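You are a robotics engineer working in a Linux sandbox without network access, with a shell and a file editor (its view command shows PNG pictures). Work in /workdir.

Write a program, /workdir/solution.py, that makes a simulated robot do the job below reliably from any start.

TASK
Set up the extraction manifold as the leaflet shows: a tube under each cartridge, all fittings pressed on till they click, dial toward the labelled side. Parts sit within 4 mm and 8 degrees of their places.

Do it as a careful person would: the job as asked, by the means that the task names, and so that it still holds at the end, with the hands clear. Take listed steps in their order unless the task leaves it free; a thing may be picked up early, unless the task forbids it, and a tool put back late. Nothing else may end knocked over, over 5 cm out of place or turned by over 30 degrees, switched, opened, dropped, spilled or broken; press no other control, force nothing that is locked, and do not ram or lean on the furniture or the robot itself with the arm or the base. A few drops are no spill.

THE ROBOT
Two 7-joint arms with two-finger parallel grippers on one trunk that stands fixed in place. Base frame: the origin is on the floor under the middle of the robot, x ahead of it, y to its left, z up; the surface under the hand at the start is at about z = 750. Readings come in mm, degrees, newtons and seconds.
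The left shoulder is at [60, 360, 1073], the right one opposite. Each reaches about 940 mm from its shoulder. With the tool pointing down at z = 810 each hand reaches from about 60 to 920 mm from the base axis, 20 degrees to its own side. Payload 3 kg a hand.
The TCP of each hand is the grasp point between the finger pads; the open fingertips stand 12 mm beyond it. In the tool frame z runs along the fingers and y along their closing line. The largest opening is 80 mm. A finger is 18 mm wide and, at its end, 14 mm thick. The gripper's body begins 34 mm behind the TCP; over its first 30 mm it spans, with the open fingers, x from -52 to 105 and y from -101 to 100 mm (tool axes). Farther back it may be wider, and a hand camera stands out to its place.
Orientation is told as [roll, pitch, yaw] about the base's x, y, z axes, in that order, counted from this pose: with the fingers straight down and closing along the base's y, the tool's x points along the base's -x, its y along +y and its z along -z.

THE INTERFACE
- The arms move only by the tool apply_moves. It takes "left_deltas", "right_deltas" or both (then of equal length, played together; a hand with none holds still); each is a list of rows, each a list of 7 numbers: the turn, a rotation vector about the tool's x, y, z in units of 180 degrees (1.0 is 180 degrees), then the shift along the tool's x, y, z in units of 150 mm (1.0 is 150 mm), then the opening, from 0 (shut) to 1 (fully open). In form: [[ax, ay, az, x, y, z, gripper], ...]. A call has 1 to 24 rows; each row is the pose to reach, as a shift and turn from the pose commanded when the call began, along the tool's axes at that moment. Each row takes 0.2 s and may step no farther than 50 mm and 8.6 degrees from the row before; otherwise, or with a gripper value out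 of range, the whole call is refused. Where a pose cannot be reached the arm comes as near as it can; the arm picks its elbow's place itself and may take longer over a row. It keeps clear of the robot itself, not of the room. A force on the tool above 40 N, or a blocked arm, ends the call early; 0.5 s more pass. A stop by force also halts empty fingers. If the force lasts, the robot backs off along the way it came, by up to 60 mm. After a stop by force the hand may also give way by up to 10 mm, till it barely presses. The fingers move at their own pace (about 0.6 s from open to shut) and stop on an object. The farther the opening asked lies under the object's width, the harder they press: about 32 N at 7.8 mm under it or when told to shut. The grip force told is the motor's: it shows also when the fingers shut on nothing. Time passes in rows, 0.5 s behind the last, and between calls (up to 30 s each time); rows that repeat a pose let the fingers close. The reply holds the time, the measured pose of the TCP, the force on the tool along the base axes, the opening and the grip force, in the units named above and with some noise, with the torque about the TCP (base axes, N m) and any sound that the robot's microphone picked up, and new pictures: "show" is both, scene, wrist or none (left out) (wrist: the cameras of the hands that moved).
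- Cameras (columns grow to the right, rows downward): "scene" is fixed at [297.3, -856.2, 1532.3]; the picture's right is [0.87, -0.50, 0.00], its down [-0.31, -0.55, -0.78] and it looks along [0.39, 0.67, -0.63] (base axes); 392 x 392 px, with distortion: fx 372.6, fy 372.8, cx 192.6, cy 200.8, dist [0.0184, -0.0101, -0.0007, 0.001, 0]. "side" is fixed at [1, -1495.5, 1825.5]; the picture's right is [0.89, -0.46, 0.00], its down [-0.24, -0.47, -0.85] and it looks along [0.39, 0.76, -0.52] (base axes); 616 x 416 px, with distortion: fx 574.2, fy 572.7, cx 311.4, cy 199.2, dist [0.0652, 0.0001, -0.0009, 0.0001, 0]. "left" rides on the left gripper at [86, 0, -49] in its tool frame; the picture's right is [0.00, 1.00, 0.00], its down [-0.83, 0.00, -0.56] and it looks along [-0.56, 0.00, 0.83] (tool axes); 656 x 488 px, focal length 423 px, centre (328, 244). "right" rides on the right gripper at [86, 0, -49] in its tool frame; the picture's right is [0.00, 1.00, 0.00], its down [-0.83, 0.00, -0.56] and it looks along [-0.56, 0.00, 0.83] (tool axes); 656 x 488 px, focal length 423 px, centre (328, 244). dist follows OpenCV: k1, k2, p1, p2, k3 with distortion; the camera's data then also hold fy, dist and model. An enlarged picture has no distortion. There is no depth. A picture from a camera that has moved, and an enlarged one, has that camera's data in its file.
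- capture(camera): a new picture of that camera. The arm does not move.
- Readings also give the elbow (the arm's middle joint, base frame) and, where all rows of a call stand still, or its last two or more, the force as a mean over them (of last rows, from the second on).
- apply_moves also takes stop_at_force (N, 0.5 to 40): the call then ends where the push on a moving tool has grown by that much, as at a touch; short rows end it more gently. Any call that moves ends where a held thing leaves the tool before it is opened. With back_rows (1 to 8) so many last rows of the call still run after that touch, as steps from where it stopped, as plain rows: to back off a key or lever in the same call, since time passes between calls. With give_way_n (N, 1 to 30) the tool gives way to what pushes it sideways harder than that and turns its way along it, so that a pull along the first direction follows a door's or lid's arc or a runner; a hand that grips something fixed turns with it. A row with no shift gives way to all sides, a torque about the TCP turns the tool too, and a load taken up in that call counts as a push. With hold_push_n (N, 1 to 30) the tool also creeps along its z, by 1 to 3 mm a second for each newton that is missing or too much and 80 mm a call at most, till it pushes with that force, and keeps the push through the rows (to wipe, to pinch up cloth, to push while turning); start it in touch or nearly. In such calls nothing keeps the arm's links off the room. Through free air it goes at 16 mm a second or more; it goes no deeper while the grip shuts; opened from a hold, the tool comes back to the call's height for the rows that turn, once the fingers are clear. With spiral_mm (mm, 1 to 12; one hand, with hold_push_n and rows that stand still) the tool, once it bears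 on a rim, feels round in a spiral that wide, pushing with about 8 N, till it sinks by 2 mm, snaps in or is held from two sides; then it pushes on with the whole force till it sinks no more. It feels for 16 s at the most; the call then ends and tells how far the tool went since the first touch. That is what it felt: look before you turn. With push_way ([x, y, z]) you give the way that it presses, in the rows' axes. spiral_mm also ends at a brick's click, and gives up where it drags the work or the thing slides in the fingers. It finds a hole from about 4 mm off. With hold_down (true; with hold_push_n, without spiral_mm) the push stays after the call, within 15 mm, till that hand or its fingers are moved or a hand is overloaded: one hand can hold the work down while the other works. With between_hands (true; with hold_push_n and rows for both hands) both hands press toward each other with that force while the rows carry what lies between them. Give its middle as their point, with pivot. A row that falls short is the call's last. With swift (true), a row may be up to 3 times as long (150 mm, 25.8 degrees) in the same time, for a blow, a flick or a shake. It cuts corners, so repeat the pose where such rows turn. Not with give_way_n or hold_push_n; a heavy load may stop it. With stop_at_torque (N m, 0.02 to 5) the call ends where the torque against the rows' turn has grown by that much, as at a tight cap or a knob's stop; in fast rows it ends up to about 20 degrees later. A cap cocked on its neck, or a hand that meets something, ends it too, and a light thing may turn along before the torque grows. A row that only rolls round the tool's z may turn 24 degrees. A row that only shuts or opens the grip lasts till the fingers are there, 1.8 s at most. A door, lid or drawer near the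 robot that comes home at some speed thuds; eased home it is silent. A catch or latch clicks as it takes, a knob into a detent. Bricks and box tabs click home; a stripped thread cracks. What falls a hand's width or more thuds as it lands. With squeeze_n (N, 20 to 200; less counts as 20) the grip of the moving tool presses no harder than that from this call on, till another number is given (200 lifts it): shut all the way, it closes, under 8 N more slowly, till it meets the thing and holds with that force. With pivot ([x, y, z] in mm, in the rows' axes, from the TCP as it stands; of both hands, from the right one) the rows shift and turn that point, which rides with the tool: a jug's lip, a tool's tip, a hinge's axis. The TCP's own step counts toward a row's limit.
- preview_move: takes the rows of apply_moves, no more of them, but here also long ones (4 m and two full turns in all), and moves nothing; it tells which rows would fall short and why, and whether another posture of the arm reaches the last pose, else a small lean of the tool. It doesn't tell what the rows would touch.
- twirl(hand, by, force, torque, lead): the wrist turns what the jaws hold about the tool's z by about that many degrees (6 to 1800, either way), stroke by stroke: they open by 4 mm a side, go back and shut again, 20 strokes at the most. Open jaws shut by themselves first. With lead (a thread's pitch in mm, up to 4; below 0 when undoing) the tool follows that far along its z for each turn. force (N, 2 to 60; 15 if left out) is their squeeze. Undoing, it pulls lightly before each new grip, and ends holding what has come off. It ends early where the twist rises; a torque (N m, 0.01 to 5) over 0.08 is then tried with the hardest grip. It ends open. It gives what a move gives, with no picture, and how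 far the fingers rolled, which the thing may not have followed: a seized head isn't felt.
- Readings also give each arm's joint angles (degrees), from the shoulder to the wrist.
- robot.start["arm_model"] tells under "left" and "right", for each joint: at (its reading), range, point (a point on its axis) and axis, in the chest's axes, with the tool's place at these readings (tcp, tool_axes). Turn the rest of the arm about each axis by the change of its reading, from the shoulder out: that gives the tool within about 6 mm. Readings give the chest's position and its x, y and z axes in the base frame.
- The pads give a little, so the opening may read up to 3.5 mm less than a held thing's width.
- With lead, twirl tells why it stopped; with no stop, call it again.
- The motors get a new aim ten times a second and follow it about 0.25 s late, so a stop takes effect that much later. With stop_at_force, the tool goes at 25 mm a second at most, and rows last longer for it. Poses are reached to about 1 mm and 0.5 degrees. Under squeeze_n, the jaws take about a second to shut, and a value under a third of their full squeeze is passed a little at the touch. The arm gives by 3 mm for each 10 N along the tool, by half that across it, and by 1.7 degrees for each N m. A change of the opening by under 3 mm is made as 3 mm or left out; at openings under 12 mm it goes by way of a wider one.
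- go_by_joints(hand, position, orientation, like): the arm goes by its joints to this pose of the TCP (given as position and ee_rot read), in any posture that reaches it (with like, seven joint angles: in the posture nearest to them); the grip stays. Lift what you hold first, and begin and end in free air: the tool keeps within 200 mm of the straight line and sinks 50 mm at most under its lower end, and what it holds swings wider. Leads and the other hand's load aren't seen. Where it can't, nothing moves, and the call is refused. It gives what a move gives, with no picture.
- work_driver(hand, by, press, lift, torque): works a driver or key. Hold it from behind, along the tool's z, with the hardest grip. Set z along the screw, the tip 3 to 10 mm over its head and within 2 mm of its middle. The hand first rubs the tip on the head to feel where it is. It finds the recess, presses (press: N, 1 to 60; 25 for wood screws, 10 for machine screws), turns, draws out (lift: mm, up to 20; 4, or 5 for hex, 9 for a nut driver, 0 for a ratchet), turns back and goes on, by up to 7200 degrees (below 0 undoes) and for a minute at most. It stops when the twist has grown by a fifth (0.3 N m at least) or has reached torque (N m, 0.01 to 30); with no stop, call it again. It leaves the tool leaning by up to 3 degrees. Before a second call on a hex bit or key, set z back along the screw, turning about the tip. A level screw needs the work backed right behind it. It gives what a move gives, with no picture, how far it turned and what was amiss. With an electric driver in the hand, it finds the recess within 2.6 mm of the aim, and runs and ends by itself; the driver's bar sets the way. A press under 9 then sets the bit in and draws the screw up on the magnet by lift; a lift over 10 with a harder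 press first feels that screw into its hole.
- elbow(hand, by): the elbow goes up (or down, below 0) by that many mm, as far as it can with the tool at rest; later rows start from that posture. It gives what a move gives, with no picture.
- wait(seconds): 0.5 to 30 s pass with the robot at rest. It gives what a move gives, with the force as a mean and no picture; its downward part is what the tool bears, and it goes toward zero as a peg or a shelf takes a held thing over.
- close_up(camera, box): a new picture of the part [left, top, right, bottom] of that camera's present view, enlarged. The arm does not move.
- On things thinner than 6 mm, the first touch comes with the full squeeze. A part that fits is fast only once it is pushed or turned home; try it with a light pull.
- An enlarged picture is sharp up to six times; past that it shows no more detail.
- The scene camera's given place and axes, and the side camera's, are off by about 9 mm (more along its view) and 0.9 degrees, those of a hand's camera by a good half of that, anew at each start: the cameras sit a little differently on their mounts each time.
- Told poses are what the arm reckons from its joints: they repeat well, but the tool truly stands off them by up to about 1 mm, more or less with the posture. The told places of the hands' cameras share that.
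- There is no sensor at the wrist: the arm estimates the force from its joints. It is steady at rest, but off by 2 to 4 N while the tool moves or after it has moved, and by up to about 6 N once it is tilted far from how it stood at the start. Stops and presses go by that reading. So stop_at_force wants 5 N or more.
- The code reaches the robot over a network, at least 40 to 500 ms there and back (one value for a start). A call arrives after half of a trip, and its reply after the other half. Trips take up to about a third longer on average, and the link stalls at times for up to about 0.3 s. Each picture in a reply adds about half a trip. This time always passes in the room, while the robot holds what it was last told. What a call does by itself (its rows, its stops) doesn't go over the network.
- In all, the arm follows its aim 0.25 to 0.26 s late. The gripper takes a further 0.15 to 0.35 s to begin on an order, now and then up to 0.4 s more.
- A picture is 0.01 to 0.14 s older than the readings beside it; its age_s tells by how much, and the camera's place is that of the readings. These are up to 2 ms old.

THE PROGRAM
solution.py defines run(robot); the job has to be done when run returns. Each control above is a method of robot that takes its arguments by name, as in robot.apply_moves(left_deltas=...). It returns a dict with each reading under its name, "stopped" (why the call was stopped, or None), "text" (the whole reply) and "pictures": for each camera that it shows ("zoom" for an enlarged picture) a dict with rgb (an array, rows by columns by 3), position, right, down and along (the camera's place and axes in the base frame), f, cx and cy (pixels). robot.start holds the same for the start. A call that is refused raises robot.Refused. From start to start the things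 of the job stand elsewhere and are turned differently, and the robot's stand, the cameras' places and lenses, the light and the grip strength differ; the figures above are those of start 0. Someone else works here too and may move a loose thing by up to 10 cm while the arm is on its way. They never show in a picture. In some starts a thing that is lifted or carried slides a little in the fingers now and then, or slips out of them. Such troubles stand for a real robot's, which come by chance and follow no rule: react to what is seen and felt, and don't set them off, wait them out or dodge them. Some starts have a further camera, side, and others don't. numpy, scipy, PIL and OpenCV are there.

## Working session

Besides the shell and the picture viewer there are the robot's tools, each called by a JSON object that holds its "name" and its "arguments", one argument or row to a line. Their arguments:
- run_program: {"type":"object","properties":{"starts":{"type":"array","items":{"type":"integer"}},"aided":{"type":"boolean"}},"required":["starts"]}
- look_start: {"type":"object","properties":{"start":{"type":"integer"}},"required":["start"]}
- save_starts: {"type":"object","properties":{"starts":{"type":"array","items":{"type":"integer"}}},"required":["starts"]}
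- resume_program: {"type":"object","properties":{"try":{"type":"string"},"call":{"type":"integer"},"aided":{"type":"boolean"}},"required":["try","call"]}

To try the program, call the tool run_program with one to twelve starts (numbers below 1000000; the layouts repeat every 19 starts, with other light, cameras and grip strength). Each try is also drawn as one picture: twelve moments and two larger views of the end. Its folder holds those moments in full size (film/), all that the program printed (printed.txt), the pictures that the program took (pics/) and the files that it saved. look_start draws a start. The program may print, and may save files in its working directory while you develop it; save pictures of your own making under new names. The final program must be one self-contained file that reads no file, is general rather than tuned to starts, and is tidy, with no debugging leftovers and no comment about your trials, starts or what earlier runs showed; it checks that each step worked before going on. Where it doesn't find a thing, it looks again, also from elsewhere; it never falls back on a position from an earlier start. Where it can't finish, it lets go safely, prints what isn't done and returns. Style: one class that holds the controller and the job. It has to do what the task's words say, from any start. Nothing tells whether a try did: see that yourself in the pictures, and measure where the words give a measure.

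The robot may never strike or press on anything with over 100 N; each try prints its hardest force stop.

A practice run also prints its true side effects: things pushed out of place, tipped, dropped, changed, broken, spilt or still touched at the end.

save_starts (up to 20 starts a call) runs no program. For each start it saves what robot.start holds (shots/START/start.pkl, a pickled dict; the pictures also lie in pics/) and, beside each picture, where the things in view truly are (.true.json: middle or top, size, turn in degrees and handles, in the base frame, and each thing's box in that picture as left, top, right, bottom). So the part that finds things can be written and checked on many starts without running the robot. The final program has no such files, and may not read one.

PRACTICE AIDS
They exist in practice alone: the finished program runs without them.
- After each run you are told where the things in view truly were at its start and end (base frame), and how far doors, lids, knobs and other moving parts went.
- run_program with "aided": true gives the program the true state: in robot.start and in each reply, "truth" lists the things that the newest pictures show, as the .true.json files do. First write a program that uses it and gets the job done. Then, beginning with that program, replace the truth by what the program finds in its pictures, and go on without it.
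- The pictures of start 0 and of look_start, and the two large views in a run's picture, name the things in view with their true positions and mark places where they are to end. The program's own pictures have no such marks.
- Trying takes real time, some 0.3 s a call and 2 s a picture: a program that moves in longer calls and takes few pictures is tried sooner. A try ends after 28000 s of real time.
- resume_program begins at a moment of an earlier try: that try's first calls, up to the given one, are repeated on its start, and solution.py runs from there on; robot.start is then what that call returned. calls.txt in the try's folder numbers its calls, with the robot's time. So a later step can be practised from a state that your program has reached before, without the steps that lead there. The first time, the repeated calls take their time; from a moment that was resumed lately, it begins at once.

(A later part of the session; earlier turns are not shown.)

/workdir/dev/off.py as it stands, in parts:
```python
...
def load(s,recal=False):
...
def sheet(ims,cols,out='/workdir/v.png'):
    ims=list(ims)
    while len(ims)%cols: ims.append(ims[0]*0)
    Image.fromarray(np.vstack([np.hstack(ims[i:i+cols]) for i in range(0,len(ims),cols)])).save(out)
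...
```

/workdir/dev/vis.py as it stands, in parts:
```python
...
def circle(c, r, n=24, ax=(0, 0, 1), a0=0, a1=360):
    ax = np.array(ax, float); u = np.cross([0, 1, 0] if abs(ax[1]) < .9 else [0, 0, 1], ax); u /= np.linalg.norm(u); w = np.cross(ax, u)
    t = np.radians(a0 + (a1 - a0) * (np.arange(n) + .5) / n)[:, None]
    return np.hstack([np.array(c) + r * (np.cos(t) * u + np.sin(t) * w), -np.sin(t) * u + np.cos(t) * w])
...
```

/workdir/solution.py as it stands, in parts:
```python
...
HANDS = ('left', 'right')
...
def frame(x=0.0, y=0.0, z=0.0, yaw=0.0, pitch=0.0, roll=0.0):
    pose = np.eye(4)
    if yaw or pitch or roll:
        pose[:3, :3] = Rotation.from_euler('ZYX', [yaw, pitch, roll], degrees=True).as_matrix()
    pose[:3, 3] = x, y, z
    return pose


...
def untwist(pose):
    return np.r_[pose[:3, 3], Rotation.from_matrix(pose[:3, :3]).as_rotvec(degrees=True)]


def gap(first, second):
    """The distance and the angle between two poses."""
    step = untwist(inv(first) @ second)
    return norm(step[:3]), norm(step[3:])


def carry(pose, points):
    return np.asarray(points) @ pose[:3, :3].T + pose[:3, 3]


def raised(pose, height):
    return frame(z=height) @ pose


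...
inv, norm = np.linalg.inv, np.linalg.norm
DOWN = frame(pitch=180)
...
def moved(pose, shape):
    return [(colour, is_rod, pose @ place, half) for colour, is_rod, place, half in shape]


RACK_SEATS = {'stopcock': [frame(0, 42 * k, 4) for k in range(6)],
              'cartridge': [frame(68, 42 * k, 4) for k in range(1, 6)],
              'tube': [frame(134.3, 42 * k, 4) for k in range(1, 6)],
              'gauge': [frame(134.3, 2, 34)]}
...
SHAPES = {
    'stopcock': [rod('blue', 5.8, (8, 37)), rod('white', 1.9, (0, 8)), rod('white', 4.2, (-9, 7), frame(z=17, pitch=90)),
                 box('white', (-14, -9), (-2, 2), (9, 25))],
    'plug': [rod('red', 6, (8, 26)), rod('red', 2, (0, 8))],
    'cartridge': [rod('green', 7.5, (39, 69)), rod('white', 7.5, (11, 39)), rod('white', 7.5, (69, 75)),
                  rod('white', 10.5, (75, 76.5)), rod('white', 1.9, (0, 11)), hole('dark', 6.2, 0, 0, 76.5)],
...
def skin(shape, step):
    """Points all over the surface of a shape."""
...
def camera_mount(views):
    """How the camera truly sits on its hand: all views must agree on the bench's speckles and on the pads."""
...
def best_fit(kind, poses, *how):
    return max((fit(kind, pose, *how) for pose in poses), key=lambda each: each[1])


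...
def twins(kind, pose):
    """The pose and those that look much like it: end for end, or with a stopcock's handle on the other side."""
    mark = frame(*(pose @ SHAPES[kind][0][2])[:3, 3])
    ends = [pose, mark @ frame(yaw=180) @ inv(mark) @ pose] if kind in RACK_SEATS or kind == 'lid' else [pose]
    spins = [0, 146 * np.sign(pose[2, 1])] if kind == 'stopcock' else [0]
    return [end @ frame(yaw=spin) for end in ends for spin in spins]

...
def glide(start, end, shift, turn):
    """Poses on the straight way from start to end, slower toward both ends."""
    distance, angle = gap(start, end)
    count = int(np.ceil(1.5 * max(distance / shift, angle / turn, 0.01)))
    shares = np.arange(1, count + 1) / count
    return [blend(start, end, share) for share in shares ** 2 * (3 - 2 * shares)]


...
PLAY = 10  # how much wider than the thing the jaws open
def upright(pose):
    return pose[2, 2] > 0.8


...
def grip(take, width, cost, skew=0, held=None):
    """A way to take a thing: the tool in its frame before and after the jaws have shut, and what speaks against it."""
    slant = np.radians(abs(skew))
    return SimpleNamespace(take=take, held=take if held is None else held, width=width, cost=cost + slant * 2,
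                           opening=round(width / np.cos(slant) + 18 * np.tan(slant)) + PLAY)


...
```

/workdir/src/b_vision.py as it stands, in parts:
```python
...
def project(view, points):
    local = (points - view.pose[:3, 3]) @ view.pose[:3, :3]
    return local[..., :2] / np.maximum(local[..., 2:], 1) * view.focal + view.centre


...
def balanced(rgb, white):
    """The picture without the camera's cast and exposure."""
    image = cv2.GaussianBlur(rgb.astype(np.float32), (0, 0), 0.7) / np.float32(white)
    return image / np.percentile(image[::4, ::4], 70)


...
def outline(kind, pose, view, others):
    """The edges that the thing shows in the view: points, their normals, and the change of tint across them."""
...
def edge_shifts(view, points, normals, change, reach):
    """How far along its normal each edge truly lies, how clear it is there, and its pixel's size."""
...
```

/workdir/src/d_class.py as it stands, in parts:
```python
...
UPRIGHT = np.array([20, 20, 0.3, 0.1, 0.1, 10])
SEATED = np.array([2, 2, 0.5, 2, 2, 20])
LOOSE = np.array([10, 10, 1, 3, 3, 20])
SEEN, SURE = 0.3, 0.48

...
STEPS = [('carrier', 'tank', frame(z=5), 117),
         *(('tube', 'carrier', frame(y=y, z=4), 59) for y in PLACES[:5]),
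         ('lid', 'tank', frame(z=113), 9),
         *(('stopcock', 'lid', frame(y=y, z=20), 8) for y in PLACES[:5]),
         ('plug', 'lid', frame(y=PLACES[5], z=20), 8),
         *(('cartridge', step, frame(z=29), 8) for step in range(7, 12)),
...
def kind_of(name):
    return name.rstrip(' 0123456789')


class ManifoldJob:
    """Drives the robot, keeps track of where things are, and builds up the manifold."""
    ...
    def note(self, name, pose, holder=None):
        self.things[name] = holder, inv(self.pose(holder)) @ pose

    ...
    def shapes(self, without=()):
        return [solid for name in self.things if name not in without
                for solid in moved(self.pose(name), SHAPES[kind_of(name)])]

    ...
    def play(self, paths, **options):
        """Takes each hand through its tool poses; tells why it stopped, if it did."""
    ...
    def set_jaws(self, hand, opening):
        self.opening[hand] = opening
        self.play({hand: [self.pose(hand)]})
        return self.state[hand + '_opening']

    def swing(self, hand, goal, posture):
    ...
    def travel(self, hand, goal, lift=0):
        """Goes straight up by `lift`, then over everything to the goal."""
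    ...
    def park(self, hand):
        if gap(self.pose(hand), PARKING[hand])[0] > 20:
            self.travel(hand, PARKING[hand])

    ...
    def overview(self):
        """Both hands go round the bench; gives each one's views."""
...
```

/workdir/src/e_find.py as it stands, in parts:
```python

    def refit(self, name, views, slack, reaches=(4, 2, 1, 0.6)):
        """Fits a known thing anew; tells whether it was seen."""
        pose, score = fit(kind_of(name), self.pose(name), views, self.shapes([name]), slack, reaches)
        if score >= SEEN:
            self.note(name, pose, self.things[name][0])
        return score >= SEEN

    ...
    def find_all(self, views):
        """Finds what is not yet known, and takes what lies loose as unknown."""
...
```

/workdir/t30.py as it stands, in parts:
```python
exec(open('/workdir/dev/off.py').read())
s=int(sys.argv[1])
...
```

View /workdir/v.png

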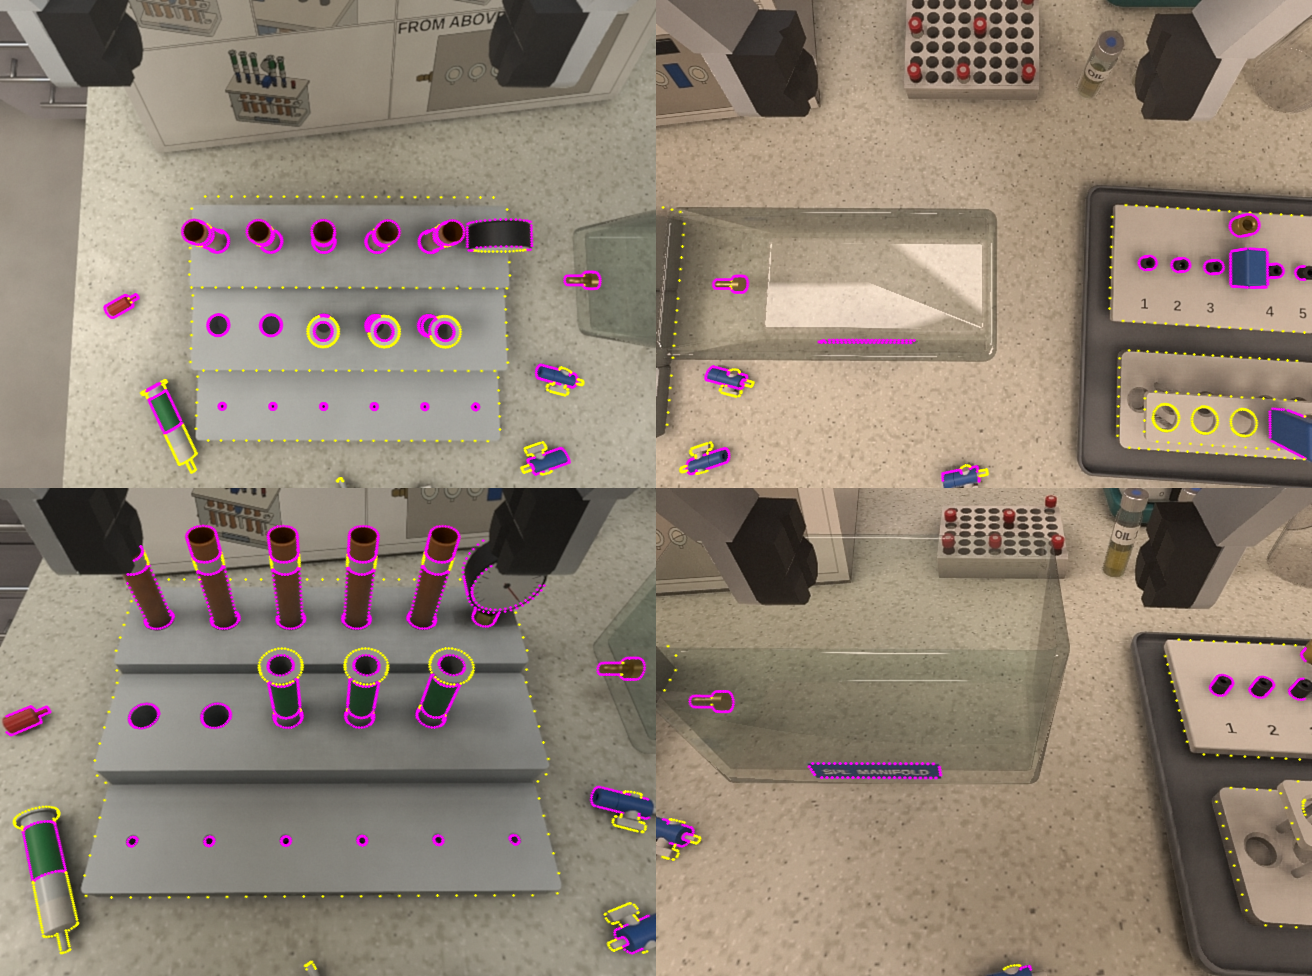

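```bash
cd /workdir && sed -i '/self.log(/d' src/e_find.py && python - <<'E'
import re
p='src/e_find.py'; s=open(p).read()
s=s.replace('''    def refit(self, name, views, slack, reaches=(4, 2, 1, 0.6)):
        """Fits a known thing anew; tells whether it was seen."""
        pose, score = fit(kind_of(name), self.pose(name), views, self.shapes([name]), slack, reaches)
''','''    def refit(self, name, views, slack, reaches=(4, 2, 1, 0.6), axes=None):
        """Fits a known thing anew; tells whether it was seen."""
        pose, score = fit(kind_of(name), self.pose(name), views, self.shapes([name]), slack, reaches, axes)
''')
open(p,'w').write(s)
E
cat > src/g_work.py <<'E'

    # ---- handling

    def close_look(self, hand, name, more=()):
        return self.look(hand, np.vstack([skin(moved(self.pose(name), SHAPES[kind_of(name)]), 50), *more]))

    def take(self, move):
        """Takes the thing up; tells False, with nothing touched, if it lies otherwise than was thought."""
        name, hand, way = move.name, move.hand, move.grip
        kind, planned = kind_of(name), self.pose(name)
        if hand != self.working:
            self.park(self.working)
        self.working, self.opening[hand] = hand, way.opening
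        self.travel(hand, planned @ way.take @ frame(z=-60))
        view = self.close_look(hand, name)
        if upright(planned):
            seen = self.refit(name, [view], SEATED if self.things[name][0] else UPRIGHT)
        else:
            pose, score = best_fit(kind, twins(kind, planned), [view], self.shapes([name]), LOOSE, (6, 4, 2, 1, 0.6))
            seen = score >= SEEN
            self.note(name, pose)
        if not seen:
            raise RuntimeError(f'the {kind} is not where it was')
        tool = self.pose(name) @ way.take
        if np.any(np.greater(gap(tool, planned @ way.take), (4, 8))):
            return False
        step = untwist(tool @ inv(planned @ way.take))
        tool = frame(*tool[:2, 3], (planned @ way.take)[2, 3]) @ frame(yaw=step[5]) @ frame(*-(planned @ way.take)[:3, 3]) @ planned @ way.take
        self.play({hand: glide(self.pose(hand), tool @ frame(z=-25), 20, 4)})
        if self.move(hand, tool, 5, stop_at_force=10):
            self.move(hand, tool @ frame(z=-60))
            raise RuntimeError(f'the hand met something on its way to the {kind}')
        self.move(hand, tool)
        width = self.set_jaws(hand, 0)
        if not -4.5 < width - way.width < 2:
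            self.set_jaws(hand, way.opening)
            self.move(hand, tool @ frame(z=-60))
            raise RuntimeError(f'the {kind} was missed')
        self.things[name] = hand, inv(way.held)
        return True

    def aim(self, move):
        """Looks how the thing sits in the jaws, and where the mouth is that it is to go into."""
        name, hand = move.name, move.hand
        mouth = raised(self.pose(move.host) @ move.seat, move.depth)
        around = carry(mouth, [(x, y, 0) for x in (-15, 15) for y in (-35, 35)])
        view = self.close_look(hand, name, [around])
        if not self.refit(name, [view], IN_JAWS, axes=self.pose(hand)):
            raise RuntimeError(f'the {kind_of(name)} is not seen in the jaws')
        slack = UPRIGHT if move.host == 'tank' else NEAR_MOUTH
        if move.depth and not self.refit(move.host, [view], slack, axes=frame(*mouth[:3, 3])):
            raise RuntimeError(f'the {kind_of(move.host)} is not where it was')

    def put(self, move):
        name, hand = move.name, move.hand

        def tool(height):
            return raised(self.pose(move.host) @ move.seat, height) @ inv(self.things[name][1])

        def height():
            return self.pose(name)[2, 3] - (self.pose(move.host) @ move.seat)[2, 3]

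        self.travel(hand, tool(move.depth + 12), move.lift)
        self.aim(move)
        self.move(hand, tool(move.depth + 3), 10)
        self.aim(move)
        self.move(hand, tool(move.depth + 3))
        self.move(hand, tool(-2), 5, stop_at_force=8)
        if height() > max(move.depth - 2, 2):
            raise RuntimeError(f'the {kind_of(name)} does not go in')
        if move.host != 'rack' and kind_of(name) in RACK_SEATS and kind_of(name) != 'tube':
            self.move(hand, raised(self.pose(hand), -height() - 8), 2, stop_at_force=25)
        self.move(hand, raised(self.pose(hand), max(0, 0.3 * self.state[hand + '_ft_force'][2])))
        self.note(name, self.pose(name), move.host)
        self.set_jaws(hand, move.grip.width + PLAY)
        self.move(hand, raised(self.pose(hand), 45), 20)
        if not self.refit(name, [self.close_look(hand, name)], SEATED if move.depth else LOOSE):
            raise RuntimeError(f'the {kind_of(name)} is not where it was put')
        if not move.depth:
            self.note(name, self.pose(name))

    def survey(self):
        views = self.overview()
        for hand in HANDS:
            self.mount[hand] = camera_mount(views[hand])
        self.find_all([view for pair in zip(*views.values()) for view in pair])
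        self.park('left')

    def build(self):
        while len(self.placed) < len(STEPS):
            kind, host, seat, depth = STEPS[len(self.placed)]
            host = self.placed[host] if isinstance(host, int) else host
            move = self.plan((kind, host, seat, depth))
            if self.take(move):
                self.put(move)
                if move.host == host:
                    self.placed.append(move.name)


def run(robot):
    job = ManifoldJob(robot)
    job.survey()
    job.build()
E
python - <<'E'
p='/workdir/src/d_class.py'; s=open(p).read()
s=s.replace("SEEN, SURE =","IN_JAWS = np.array([1.5, 0.3, 1.5, 0.5, 4, 3])\nNEAR_MOUTH = np.array([4, 4, 0.1, 0.1, 0.1, 0.5])\nSEEN, SURE =")
open(p,'w').write(s)
E
cat > dev/x_hook.py <<'E'

# ================= development hook
import pickle, base64, zlib, time, traceback
from PIL import Image
np.set_printoptions(suppress=True, precision=1, linewidth=200)
DEV = SimpleNamespace(calls=0, pics=0, job=None, move=0, loud=True)
def _tl(T):
    y, p, r = Rotation.from_matrix((T @ DOWN)[:3, :3]).as_euler('ZYX', degrees=True)
    return '%.0f/%.0f' % (y, p) + ('r%.0f' % r if abs(r) > 3 else '')
class Spy:
    def __init__(self, robot):
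        self.robot, self.start, self.Refused = robot, robot.start, robot.Refused
    def __getattr__(self, what):
        def call(**kw):
            DEV.calls += 1
            r = getattr(self.robot, what)(**kw)
            if what in ('capture', 'close_up', 'preview_move'): return r
            hand = kw.get('hand') or ('left' if 'left_deltas' in kw else 'right')
            opts = {k: v for k, v in kw.items() if 'deltas' not in k and k not in ('hand', 'position', 'orientation', 'like')}
            extra = {k: v for k, v in r.items() if not k.startswith(('left_', 'right_', 'chest')) and k not in ('pictures', 'text', 'time_s', 'stopped', 'truth')}
            print('   #%d t%.0f %s %s n%d %s p%s F%s o%.1f %s %s' % (DEV.calls, r['time_s'], hand[0], what[:5], len(kw.get(hand + '_deltas', ())), opts or '', np.array(r[hand + '_position']),
                  np.array(r[hand + '_ft_force']), r[hand + '_opening'], (r['stopped'] or '')[:150], extra or ''))
            if 'hold_push_n' in kw or 'click' in r['text'] or 'thud' in r['text']: print('TEXT', repr([l for l in r['text'].split('\n') if not l.startswith(('left_', 'right_', 'chest', 'time_s'))]))
            return r
        return call
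_fit = fit
def fit(kind, pose, views, others, slack, reaches=(4, 2, 1, 0.6), axes=None):
    p, sc = _fit(kind, pose, views, others, slack, reaches, axes)
    if len(views) == 1 and hasattr(views[0], 'fits'):
        views[0].fits.append(dict(kind=kind, before=pose, pose=p, score=sc, others=others, slack=slack, reaches=reaches, axes=axes))
        print('  fit v%d %s %.2f d%s r%s' % (views[0].number, kind, sc, p[:3, 3] - pose[:3, 3], untwist(p @ inv(pose))[3:]))
        pickle.dump({k: v for k, v in vars(views[0]).items() if k not in ('image', 'rgb')}, open('v%03d.pkl' % views[0].number, 'wb'))
    return p, sc
_look = ManifoldJob.look
def look(self, hand, points=None):
    v = _look(self, hand, points)
    if points is not None:
        v.fits, v.number, v.white, v.tool = [], DEV.calls, self.white[hand], self.pose(hand)
        Image.fromarray(v.rgb).save('v%03d.jpg' % v.number, quality=95, subsampling=0)
    return v
ManifoldJob.look = look
_plan = ManifoldJob.plan
def plan(self, step):
    st = {k: v for k, v in vars(self).items() if k not in ('robot', 'state', 'shifts')}
    pickle.dump((DEV.calls, st), open('state%04d.pkl' % DEV.calls, 'wb'))
    m = _plan(self, step)
    print('MOVE call %d t%.0f step %d: %s %s %s>%s to %s %s cost %.1f' % (DEV.calls, self.state['time_s'], len(self.placed), m.name, m.hand, _tl(self.pose(m.name) @ m.grip.take),
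          _tl(self.pose(m.host) @ m.seat @ m.grip.held), m.host, m.seat[:3, 3], m.cost))
    return m
ManifoldJob.plan = plan
def run(robot):
    job = DEV.job = ManifoldJob.__new__(ManifoldJob)
    try:
        if RESUME:
            DEV.calls, st = pickle.loads(zlib.decompress(base64.b64decode(RESUME)))
            vars(job).update(st, robot=Spy(robot), state=robot.start, shifts=collections.Counter())
        else:
            job.__init__(Spy(robot)); job.survey()
        job.build()
        print('DONE t%.0f' % job.state['time_s'])
    except Exception as e:
        print('FAILED', repr(e), traceback.format_exc().splitlines()[-4:-1])
E
cat > mk.sh <<'E'
#!/bin/bash
# mk.sh [state.pkl] : development build
cd /workdir; cat src/*.py dev/${HOOK:-x_hook.py} > solution.py
python - "$1" <<'P'
import sys,base64,zlib
f=sys.argv[1]
open('/workdir/solution.py','a').write('RESUME = %r\n'%(base64.b64encode(zlib.compress(open(f,'rb').read())).decode() if f else ''))
P
python -m py_compile solution.py
E
chmod +x mk.sh; ./mk.sh
```

```text
(no output)
```

{"name": "run_program", "arguments": {
  "starts": [4,5,6]
}}

```text
start 4: the program ran to its end; ended at 43 s after 20 calls; force stops 0; side effects: none; picture: runs/011_start4/film.png
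truly, at the start (base frame, mm): glass manifold tank middle [566.0, -205.0, 811.0], turned -90.0 degrees; white tube carrier middle [467.0, -526.0, 805.0], turned -93.0 degrees; white manifold lid middle [582.0, -532.0, 775.0], turned -93.0 degrees; amber test tube middle [596.0, 194.0, 804.0], turned -90.0 degrees; amber test tube middle [596.0, 152.0, 804.0], turned -90.0 degrees; amber test tube middle [596.0, 110.0, 804.0], turned -90.0 degrees; amber test tube middle [596.0, 68.0, 804.0], turned -90.0 degrees; amber test tube middle [596.0, 26.0, 804.0], turned -90.0 degrees; blue stopcock middle [385.0, 25.0, 755.0], turned 14.0 degrees; green sorbent cartridge middle [369.0, 78.0, 759.0], turned 30.0 degrees; blue stopcock middle [379.0, 143.0, 755.0], turned -44.0 degrees; green sorbent cartridge middle [443.0, 236.0, 759.0], turned -153.0 degrees; blue stopcock middle [418.0, -73.0, 755.0], turned 18.0 degrees; green sorbent cartridge middle [530.0, 110.0, 792.0], turned -90.0 degrees; blue stopcock middle [481.0, -91.0, 755.0], turned 164.0 degrees; green sorbent cartridge middle [530.0, 68.0, 792.0], turned -90.0 degrees
truly, at the end (base frame, mm): glass manifold tank middle [566.0, -205.0, 811.0], turned -90.0 degrees; white tube carrier middle [467.0, -526.0, 805.0], turned -93.0 degrees; white manifold lid middle [582.0, -532.0, 775.0], turned -93.0 degrees; amber test tube middle [596.0, 194.0, 804.0], turned -90.0 degrees; amber test tube middle [596.0, 152.0, 804.0], turned -90.0 degrees; amber test tube middle [596.0, 110.0, 804.0], turned -90.0 degrees; amber test tube middle [596.0, 68.0, 804.0], turned -90.0 degrees; amber test tube middle [596.0, 26.0, 804.0], turned -90.0 degrees; blue stopcock middle [385.0, 25.0, 755.0], turned 14.0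 degrees; green sorbent cartridge middle [369.0, 78.0, 759.0], turned 30.0 degrees; blue stopcock middle [379.0, 143.0, 755.0], turned -44.0 degrees; green sorbent cartridge middle [443.0, 236.0, 759.0], turned -153.0 degrees; blue stopcock middle [418.0, -73.0, 755.0], turned 18.0 degrees; green sorbent cartridge middle [530.0, 110.0, 792.0], turned -90.0 degrees; blue stopcock middle [481.0, -91.0, 755.0], turned 164.0 degrees; green sorbent cartridge middle [530.0, 68.0, 792.0], turned -90.0 degrees
   #1 t1 l apply n2 {'swift': True} p[ 459.6  149.9 1111.3] F[ 0.   0.5 -0.7] o80.0  {"left joints allow a turn about the tool's z of": [240.0, -100.0], "right joints allow a turn about the tool's z of": [180.0, -260.0]}
   #4 t4 l apply n6 {'swift': True} p[ 542.5  313.6 1065.5] F[ 0.3  0.5 -0.1] o80.0  {"left joints allow a turn about the tool's z of": [140.0, -190.0], "right joints allow a turn about the tool's z of": [40.0, -290.0]}
   #7 t8 l apply n7 {'swift': True} p[ 612.7  110.6 1045.8] F[-0.4 -0.1 -1. ] o80.0  {"left joints allow a turn about the tool's z of": [240.0, -110.0], "right joints allow a turn about the tool's z of": [110.0, -260.0]}
   #10 t11 l apply n6 {'swift': True} p[ 545.9   21.  1059.6] F[0.6 0.9 0.2] o80.0  {"left joints allow a turn about the tool's z of": [310.0, -10.0], "right joints allow a turn about the tool's z of": [210.0, -110.0]}
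   #13 t14 l apply n6 {'swift': True} p[481.5  90.1 943.7] F[-0.1 -0.2  0.5] o80.0  {"left joints allow a turn about the tool's z of": [230.0, -90.0], "right joints allow a turn about the tool's z of": [150.0, -220.0]}
   #16 t37 l apply n13 {'swift': True} p[ 330.7  479.8 1102. ] F[-0.3 -0.1  0.4] o80.0  {"left joints allow a turn about the tool's z of": [240.0, -200.0]}
MOVE call 16 t37 step 0: carrier right -3/0>0/0 to tank [0. 0. 5.] cost 0.2
   #17 t39 r apply n2 {'swift': True} p[ 477.5 -280.1  951. ] F[ 0.4 -0.4 -1.7] o21.8  {"right joints allow a turn about the tool's z of": [150.0, -220.0]}
   #18 t41 r go_by n0  p[ 466.7 -525.8  907. ] F[ 0.6  0.5 -1.9] o21.8  
   #19 t42 r apply n1  p[ 467.8 -525.1  907.1] F[ 0.   0.1 -2.4] o21.8  {"right joints allow a turn about the tool's z of": [130.0, -190.0]}
  fit v20 carrier 0.28 d[-0.3  0.2  0.1] r[-0.   0.  -0.5]
FAILED RuntimeError('the carrier is not where it was') ['       ~~~~~~~~~^^^^^^', '  File "solution.py", line 1040, in take', "    raise RuntimeError(f'the {kind} is not where it was')"]

start 5: the program ran to its end; ended at 33 s after 18 calls; force stops 0; side effects: none; picture: runs/011_start5/film.png
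truly, at the start (base frame, mm): glass manifold tank middle [617.0, -87.0, 811.0], turned -94.0 degrees; white tube carrier middle [525.0, -395.0, 805.0], turned -95.0 degrees; white manifold lid middle [639.0, -404.0, 775.0], turned -95.0 degrees; amber test tube middle [646.0, 294.0, 804.0], turned -90.0 degrees; amber test tube middle [646.0, 252.0, 804.0], turned -90.0 degrees; amber test tube middle [646.0, 210.0, 804.0], turned -90.0 degrees; amber test tube middle [646.0, 168.0, 804.0], turned -90.0 degrees; amber test tube middle [646.0, 126.0, 804.0], turned -90.0 degrees; blue stopcock middle [446.0, 257.0, 755.0], turned 95.0 degrees; green sorbent cartridge middle [607.0, 350.0, 759.0], turned -165.0 degrees; blue stopcock middle [395.0, 185.0, 755.0], turned 167.0 degrees; green sorbent cartridge middle [442.0, 87.0, 759.0], turned -49.0 degrees; blue stopcock middle [445.0, -15.0, 755.0], turned 14.0 degrees; green sorbent cartridge middle [580.0, 210.0, 792.0], turned -90.0 degrees; blue stopcock middle [465.0, 129.0, 755.0], turned -17.0 degrees; green sorbent cartridge middle [580.0, 168.0, 792.0], turned -90.0 degrees
truly, at the end (base frame, mm): glass manifold tank middle [617.0, -87.0, 811.0], turned -94.0 degrees; white tube carrier middle [525.0, -395.0, 805.0], turned -95.0 degrees; white manifold lid middle [639.0, -404.0, 775.0], turned -95.0 degrees; amber test tube middle [646.0, 294.0, 804.0], turned -90.0 degrees; amber test tube middle [646.0, 252.0, 804.0], turned -90.0 degrees; amber test tube middle [646.0, 210.0, 804.0], turned -90.0 degrees; amber test tube middle [646.0, 168.0, 804.0], turned -90.0 degrees; amber test tube middle [646.0, 126.0, 804.0], turned -90.0 degrees; blue stopcock middle [446.0, 257.0, 755.0], turned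 95.0 degrees; green sorbent cartridge middle [607.0, 350.0, 759.0], turned -165.0 degrees; blue stopcock middle [395.0, 185.0, 755.0], turned 167.0 degrees; green sorbent cartridge middle [442.0, 87.0, 759.0], turned -49.0 degrees; blue stopcock middle [445.0, -15.0, 755.0], turned 14.0 degrees; green sorbent cartridge middle [580.0, 210.0, 792.0], turned -90.0 degrees; blue stopcock middle [465.0, 129.0, 755.0], turned -17.0 degrees; green sorbent cartridge middle [580.0, 168.0, 792.0], turned -90.0 degrees
   #1 t2 l apply n6 {'swift': True} p[ 459.9  150.3 1111.7] F[ 0.1  0.8 -0.6] o80.0  {"left joints allow a turn about the tool's z of": [240.0, -100.0], "right joints allow a turn about the tool's z of": [130.0, -260.0]}
   #4 t5 l apply n6 {'swift': True} p[ 541.4  314.5 1066. ] F[-0.2 -1.5  1.1] o80.0  {"left joints allow a turn about the tool's z of": [140.0, -190.0], "right joints allow a turn about the tool's z of": [30.0, -290.0]}
   #7 t8 l apply n7 {'swift': True} p[ 612.   109.6 1046.4] F[ 0.7 -1.   1.3] o80.0  {"left joints allow a turn about the tool's z of": [240.0, -100.0], "right joints allow a turn about the tool's z of": [120.0, -220.0]}
   #10 t10 l apply n6 {'swift': True} p[ 545.8   20.2 1059.4] F[-0.1 -0.5  1.5] o80.0  {"left joints allow a turn about the tool's z of": [310.0, -10.0], "right joints allow a turn about the tool's z of": [210.0, -120.0]}
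   #13 t12 l apply n6 {'swift': True} p[481.5  90.7 943.8] F[ 1.5 -1.3  1.1] o80.0  {"left joints allow a turn about the tool's z of": [240.0, -90.0], "right joints allow a turn about the tool's z of": [150.0, -220.0]}
   #16 t30 l apply n13 {'swift': True} p[ 329.8  478.6 1101.9] F[-0.6 -1.5  0.6] o80.0  {"left joints allow a turn about the tool's z of": [240.0, -200.0]}
MOVE call 16 t30 step 0: carrier right -5/-0>-4/0 to tank [0. 0. 5.] cost 0.2
   #17 t33 r apply n7 {'swift': True} p[ 524.6 -395.2  906.2] F[2.1 0.1 0.7] o21.8  {"right joints allow a turn about the tool's z of": [110.0, -210.0]}
  fit v18 carrier 0.23 d[-0.8 -0.3  0.1] r[0.  0.  0.1]
FAILED RuntimeError('the carrier is not where it was') ['       ~~~~~~~~~^^^^^^', '  File "solution.py", line 1040, in take', "    raise RuntimeError(f'the {kind} is not where it was')"]

start 6: the program ran to its end; ended at 42 s after 25 calls; force stops 0; side effects: none; picture: runs/011_start6/film.png
truly, at the start (base frame, mm): glass manifold tank middle [623.0, -220.0, 811.0], turned -94.0 degrees; white tube carrier middle [516.0, -510.0, 805.0], turned -90.0 degrees; white manifold lid middle [631.0, -509.0, 775.0], turned -90.0 degrees; amber test tube middle [646.0, 194.0, 804.0], turned -90.0 degrees; amber test tube middle [646.0, 152.0, 804.0], turned -90.0 degrees; amber test tube middle [646.0, 110.0, 804.0], turned -90.0 degrees; amber test tube middle [646.0, 68.0, 804.0], turned -90.0 degrees; amber test tube middle [646.0, 26.0, 804.0], turned -90.0 degrees; blue stopcock middle [424.0, 232.0, 755.0], turned -141.0 degrees; green sorbent cartridge middle [626.0, 273.0, 759.0], turned 165.0 degrees; blue stopcock middle [493.0, 262.0, 755.0], turned 131.0 degrees; green sorbent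 cartridge middle [439.0, -203.0, 759.0], turned -167.0 degrees; blue stopcock middle [436.0, 160.0, 755.0], turned -20.0 degrees; green sorbent cartridge middle [580.0, 110.0, 792.0], turned -90.0 degrees; blue stopcock middle [553.0, 272.0, 755.0], turned -88.0 degrees; green sorbent cartridge middle [580.0, 68.0, 792.0], turned -90.0 degrees
truly, at the end (base frame, mm): glass manifold tank middle [623.0, -220.0, 811.0], turned -94.0 degrees; white tube carrier middle [516.0, -514.0, 805.0], turned -89.0 degrees; white manifold lid middle [631.0, -509.0, 775.0], turned -90.0 degrees; amber test tube middle [646.0, 194.0, 804.0], turned -90.0 degrees; amber test tube middle [646.0, 152.0, 804.0], turned -90.0 degrees; amber test tube middle [646.0, 110.0, 804.0], turned -90.0 degrees; amber test tube middle [646.0, 68.0, 804.0], turned -90.0 degrees; amber test tube middle [646.0, 26.0, 804.0], turned -90.0 degrees; blue stopcock middle [424.0, 232.0, 755.0], turned -141.0 degrees; green sorbent cartridge middle [626.0, 273.0, 759.0], turned 165.0 degrees; blue stopcock middle [493.0, 262.0, 755.0], turned 131.0 degrees; green sorbent cartridge middle [439.0, -203.0, 759.0], turned -167.0 degrees; blue stopcock middle [436.0, 160.0, 755.0], turned -20.0 degrees; green sorbent cartridge middle [580.0, 110.0, 792.0], turned -90.0 degrees; blue stopcock middle [553.0, 272.0, 755.0], turned -88.0 degrees; green sorbent cartridge middle [580.0, 68.0, 792.0], turned -90.0 degrees
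ool's z of": [240.0, -100.0], "right joints allow a turn about the tool's z of": [110.0, -260.0]}
   #10 t10 l apply n6 {'swift': True} p[ 545.8   20.6 1058.8] F[ 0.8 -0.2 -0.7] o80.0  {"left joints allow a turn about the tool's z of": [310.0, -10.0], "right joints allow a turn about the tool's z of": [210.0, -110.0]}
   #13 t12 l apply n6 {'swift': True} p[481.3  90.1 943.3] F[ 0.  -1.9  0. ] o80.0  {"left joints allow a turn about the tool's z of": [240.0, -90.0], "right joints allow a turn about the tool's z of": [150.0, -220.0]}
   #16 t31 l apply n13 {'swift': True} p[ 330.5  479.9 1102. ] F[-0.9 -0.2 -0.6] o80.0  {"left joints allow a turn about the tool's z of": [240.0, -200.0]}
MOVE call 16 t31 step 0: carrier right 0/-0>-4/0 to tank [0. 0. 5.] cost 0.2
   #17 t33 r apply n2 {'swift': True} p[ 475.3 -280.2  951.4] F[ 0.6  0.8 -1. ] o22.4  {"right joints allow a turn about the tool's z of": [150.0, -220.0]}
   #18 t34 r go_by n0  p[ 515.1 -510.7  906.9] F[-1.6 -1.4 -0.4] o22.4  
   #19 t35 r apply n1  p[ 515.2 -510.4  907. ] F[-1.6 -1.6 -0.1] o22.4  {"right joints allow a turn about the tool's z of": [130.0, -190.0]}
  fit v20 carrier 0.38 d[ 0.7  0.2 -0. ] r[ 0.  -0.   0.2]
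   #21 t36 r apply n3  p[ 516.5 -510.4  872.3] F[ 0.4 -0.9  1.7] o22.4  {"right joints allow a turn about the tool's z of": [140.0, -200.0]}
   #22 t39 r apply n8 {'stop_at_force': 10} p[ 516.1 -509.7  847.3] F[-0.3 -0.4  1.1] o22.4  {"right joints allow a turn about the tool's z of": [180.0, -230.0]}
   #23 t40 r apply n1  p[ 516.7 -510.2  847.4] F[-0.2  0.4  1.1] o22.4  {"right joints allow a turn about the tool's z of": [180.0, -230.0]}
   #24 t41 r apply n1  p[ 516.6 -510.2  847.4] F[-0.1  0.2  1.1] o13.6  {"right joints allow a turn about the tool's z of": [180.0, -230.0]}
   #25 t42 r apply n14 {'swift': True} p[ 516.8 -510.5  979.3] F[ 2.1  0.2 -0.8] o0.0 stopped in row 5 (right hand): the held thing left the tool; the commanded pose is now the measured one {"right joints allow a turn about the tool's z of": [130.0, -190.0], 'stopped in row 5 (right hand)': 'the held thing left the tool; the commanded pose is now the measured one'}
FAILED RuntimeError('the right arm was stopped on its way: stopped in row 5 (right hand): the held thing left the tool; the commanded pose is now the measured one') ['    ~~~~~~~~~~~^^^^^^^^^^^^^^^^^^^^^^^^^^^^^^^^^^^^^^^^', '  File "solution.py", line 792, in travel', "    raise RuntimeError(f'the {hand} arm was stopped on its way: {stop}')"]
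```

```bash
cd /workdir && python - <<'E'
p='/workdir/dev/x_hook.py'; s=open(p).read()
s=s.replace("def _tl(T):","_print = print\ndef print(*a):\n    _print(*a, file=open('log.txt', 'a'))\n    if str(a[0]).startswith(('DONE', 'FAILED')): _print(*a)\ndef _tl(T):")
s=s.replace("not k.startswith(('left_', 'right_', 'chest'))","not k.startswith(('left', 'right', 'chest', 'stopped'))")
s=s.replace("startswith(('left_', 'right_', 'chest', 'time_s'))","startswith(('left', 'right', 'chest', 'time_s'))")
s=s.replace("print('FAILED', repr(e), traceback.format_exc().splitlines()[-4:-1])","print('FAILED step', len(job.placed), repr(e)[:200], '' if isinstance(e, RuntimeError) else traceback.format_exc().splitlines()[-6:-1])")
s=s.replace("(r['stopped'] or '')[:150]","(r['stopped'] or '').replace('the force on the tool changed by as much as was asked', 'FORCE').replace('; the commanded pose is now the measured one', '')[:150]")
open(p,'w').write(s)
E
cat >> dev/off.py <<'E'
def getv(run,n):
    d=glob.glob(f'/workdir/runs/{run}')[0]
    v=SimpleNamespace(**pickle.load(open(f'{d}/v{n:03d}.pkl','rb'))); v.rgb=np.array(Image.open(f'{d}/v{n:03d}.jpg')); v.image=balanced(v.rgb,v.white); return v
def over(v,fits=None,key='pose'):
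    im=v.rgb.copy()
    for f in fits or v.fits:
        P,N,ch=outline(f['kind'],f[key],v,v.hand+f['others'])
        if not len(P): continue
        sh,cl,px=edge_shifts(v,P,N,ch,1.5)
        for u,u2,c,k in zip(project(v,P),project(v,P+sh[:,None]*N),cl,ch):
            col=(0,255,0) if c>0.3 else (255,255,0) if c>0.1 else (255,0,0)
            a,b=[tuple(np.round(w*8).astype(int).tolist()) for w in (u,u2)]
            cv2.line(im,a,b,col,1,cv2.LINE_AA,3); cv2.circle(im,a,10 if k.any() else 5,col,-1,cv2.LINE_AA,3)
    return np.ascontiguousarray(im[::-1,::-1])
E
cat > vv.py <<'E'
exec(open('/workdir/dev/off.py').read())
ims=[]
for a in sys.argv[1:]:
    if not a.rstrip('r').isdigit(): run=a; continue
    v=getv(run,int(a.rstrip('r'))); im=np.ascontiguousarray(v.rgb[::-1,::-1]) if a.endswith('r') else over(v)
    cv2.putText(im,run[-7:]+' '+a,(5,18),0,0.6,(255,0,255),2); ims.append(cv2.resize(im,(656,488) if len(sys.argv)<8 else (480,357),interpolation=cv2.INTER_AREA))
sheet(ims,2 if len(ims)<5 else 3)
E
python vv.py 011_start5 18 18r 011_start6 20 20r; ls runs/011_start6/film
```

```text
00_0s.png
01_5s.png
02_5s.png
03_12s.png
04_12s.png
05_31s.png
06_31s.png
07_37s.png
08_37s.png
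09_42s.png
10_42s.png
11_42s.png
```

View /workdir/v.png

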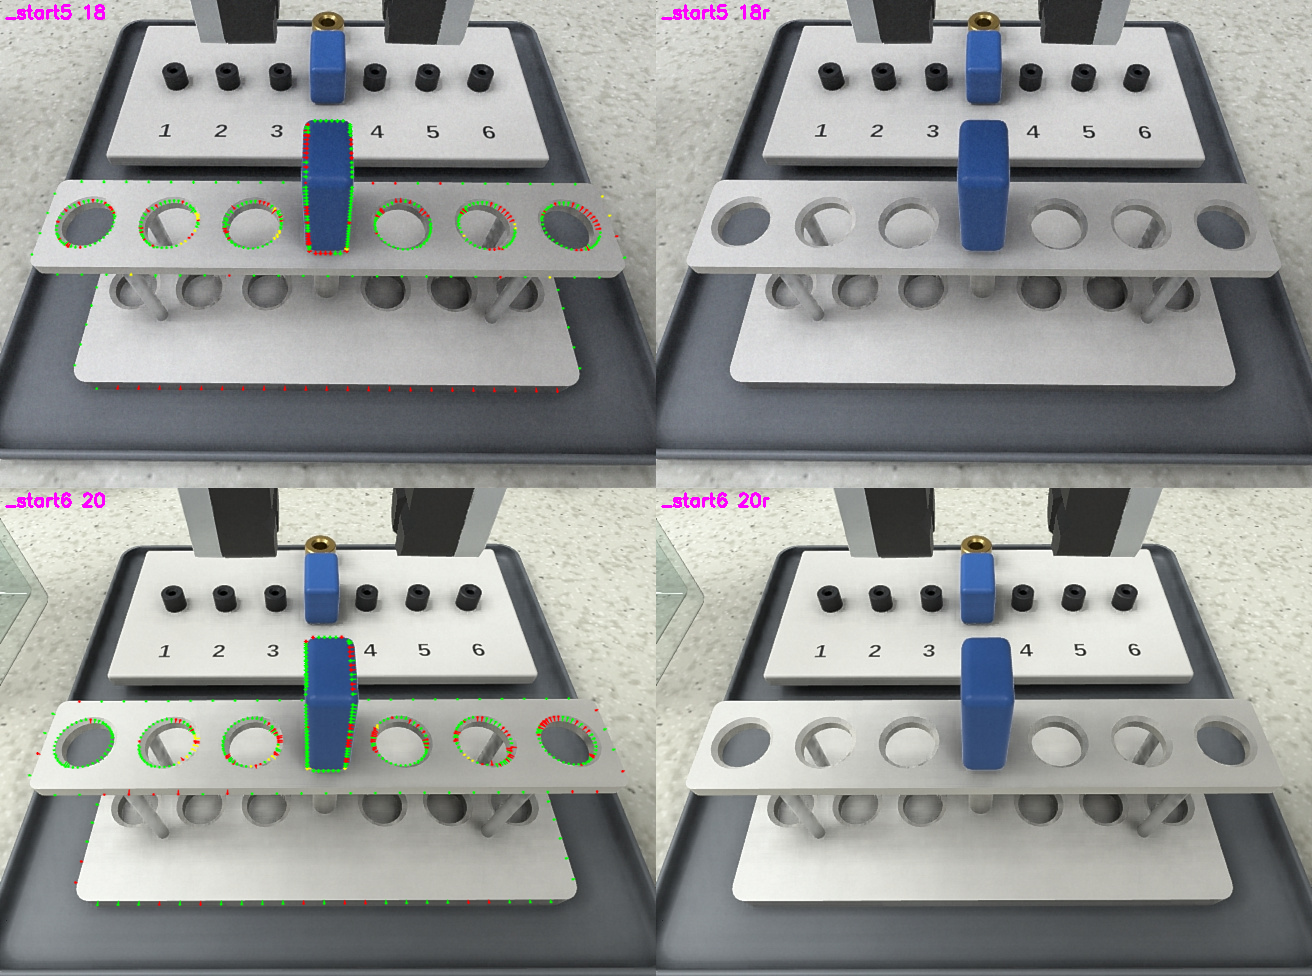

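```bash
cd /workdir && tail -12 runs/011_start6/calls.txt | cut -c1-400; python -c "
from PIL import Image
ims=[Image.open(f'runs/011_start6/film/{n}.png') for n in ('08_37s','09_42s','10_42s','11_42s')]
print([i.size for i in ims])
"; ls runs/011_start6/pics | tail
```

```text
14 11.9 s capture
15 12.1 s capture
16 30.6 s apply_moves
17 32.6 s apply_moves
18 34.4 s go_by_joints
19 35.2 s apply_moves
20 35.2 s close_up
21 36.5 s apply_moves
22 38.7 s apply_moves
23 39.5 s apply_moves
24 40.7 s apply_moves
25 42.3 s apply_moves
[(640, 400), (640, 400), (640, 400), (640, 400)]
012_left.json
012_left.png
013_right.json
013_right.png
016_left.json
016_left.png
017_right.json
017_right.png
023_zoom.json
023_zoom.png
```

View /workdir/runs/011_start6/film.png

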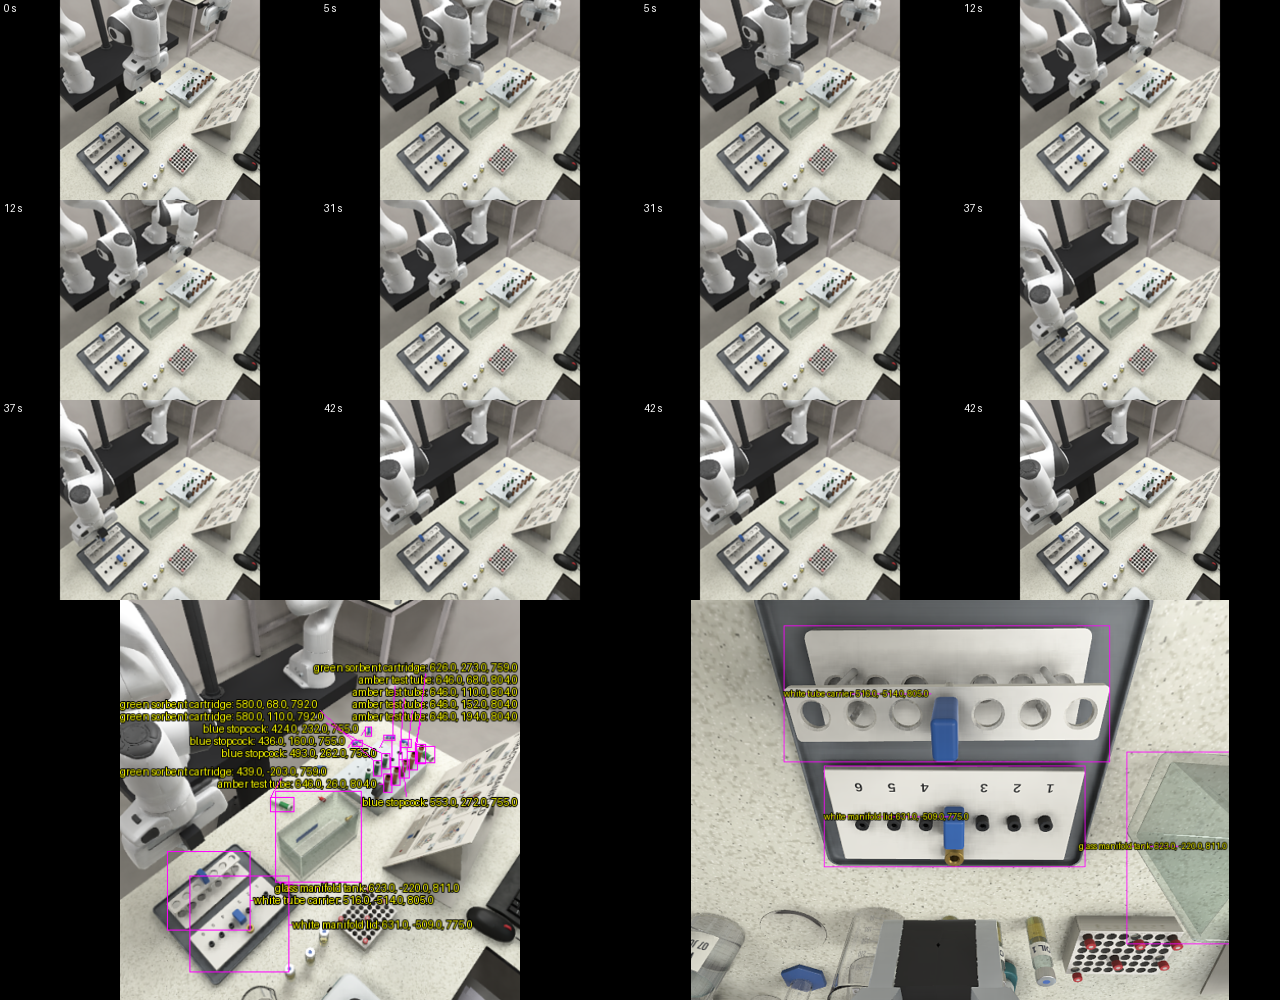

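```bash
cd /workdir && python - <<'E'
p='/workdir/dev/x_hook.py'; s=open(p).read()
s=s.replace("o%.1f %s %s'","o%.1f g%.0f %s %s'").replace("r[hand + '_opening'], (r","r[hand + '_opening'], r[hand + '_grip_force'], (r")
open(p,'w').write(s)
p='/workdir/src/d_class.py'; s=open(p).read()
s=s.replace("""        self.play({hand: [self.pose(hand)]})
""","""        self.play({hand: [self.pose(hand)]})
        self.play({hand: [self.pose(hand)]})
""")
open(p,'w').write(s)
p='/workdir/src/e_find.py'; s=open(p).read()
s=s.replace("slack, reaches=(4, 2, 1, 0.6), axes=None","slack, reaches=(4, 2, 1.2, 1.2), axes=None")
s=s.replace("score >= SEEN:\n            self.note(name","score >= SEEN * 0.5:\n            self.note(name").replace("return score >= SEEN","return score >= SEEN * 0.5")
open(p,'w').write(s)
p='/workdir/src/g_work.py'; s=open(p).read()
s=s.replace("(6, 4, 2, 1, 0.6)","(6, 4, 2, 1.2, 1.2)").replace("seen = score >= SEEN","seen = score >= SEEN * 0.5")
open(p,'w').write(s)
E
./mk.sh
```

```text
(no output)
```

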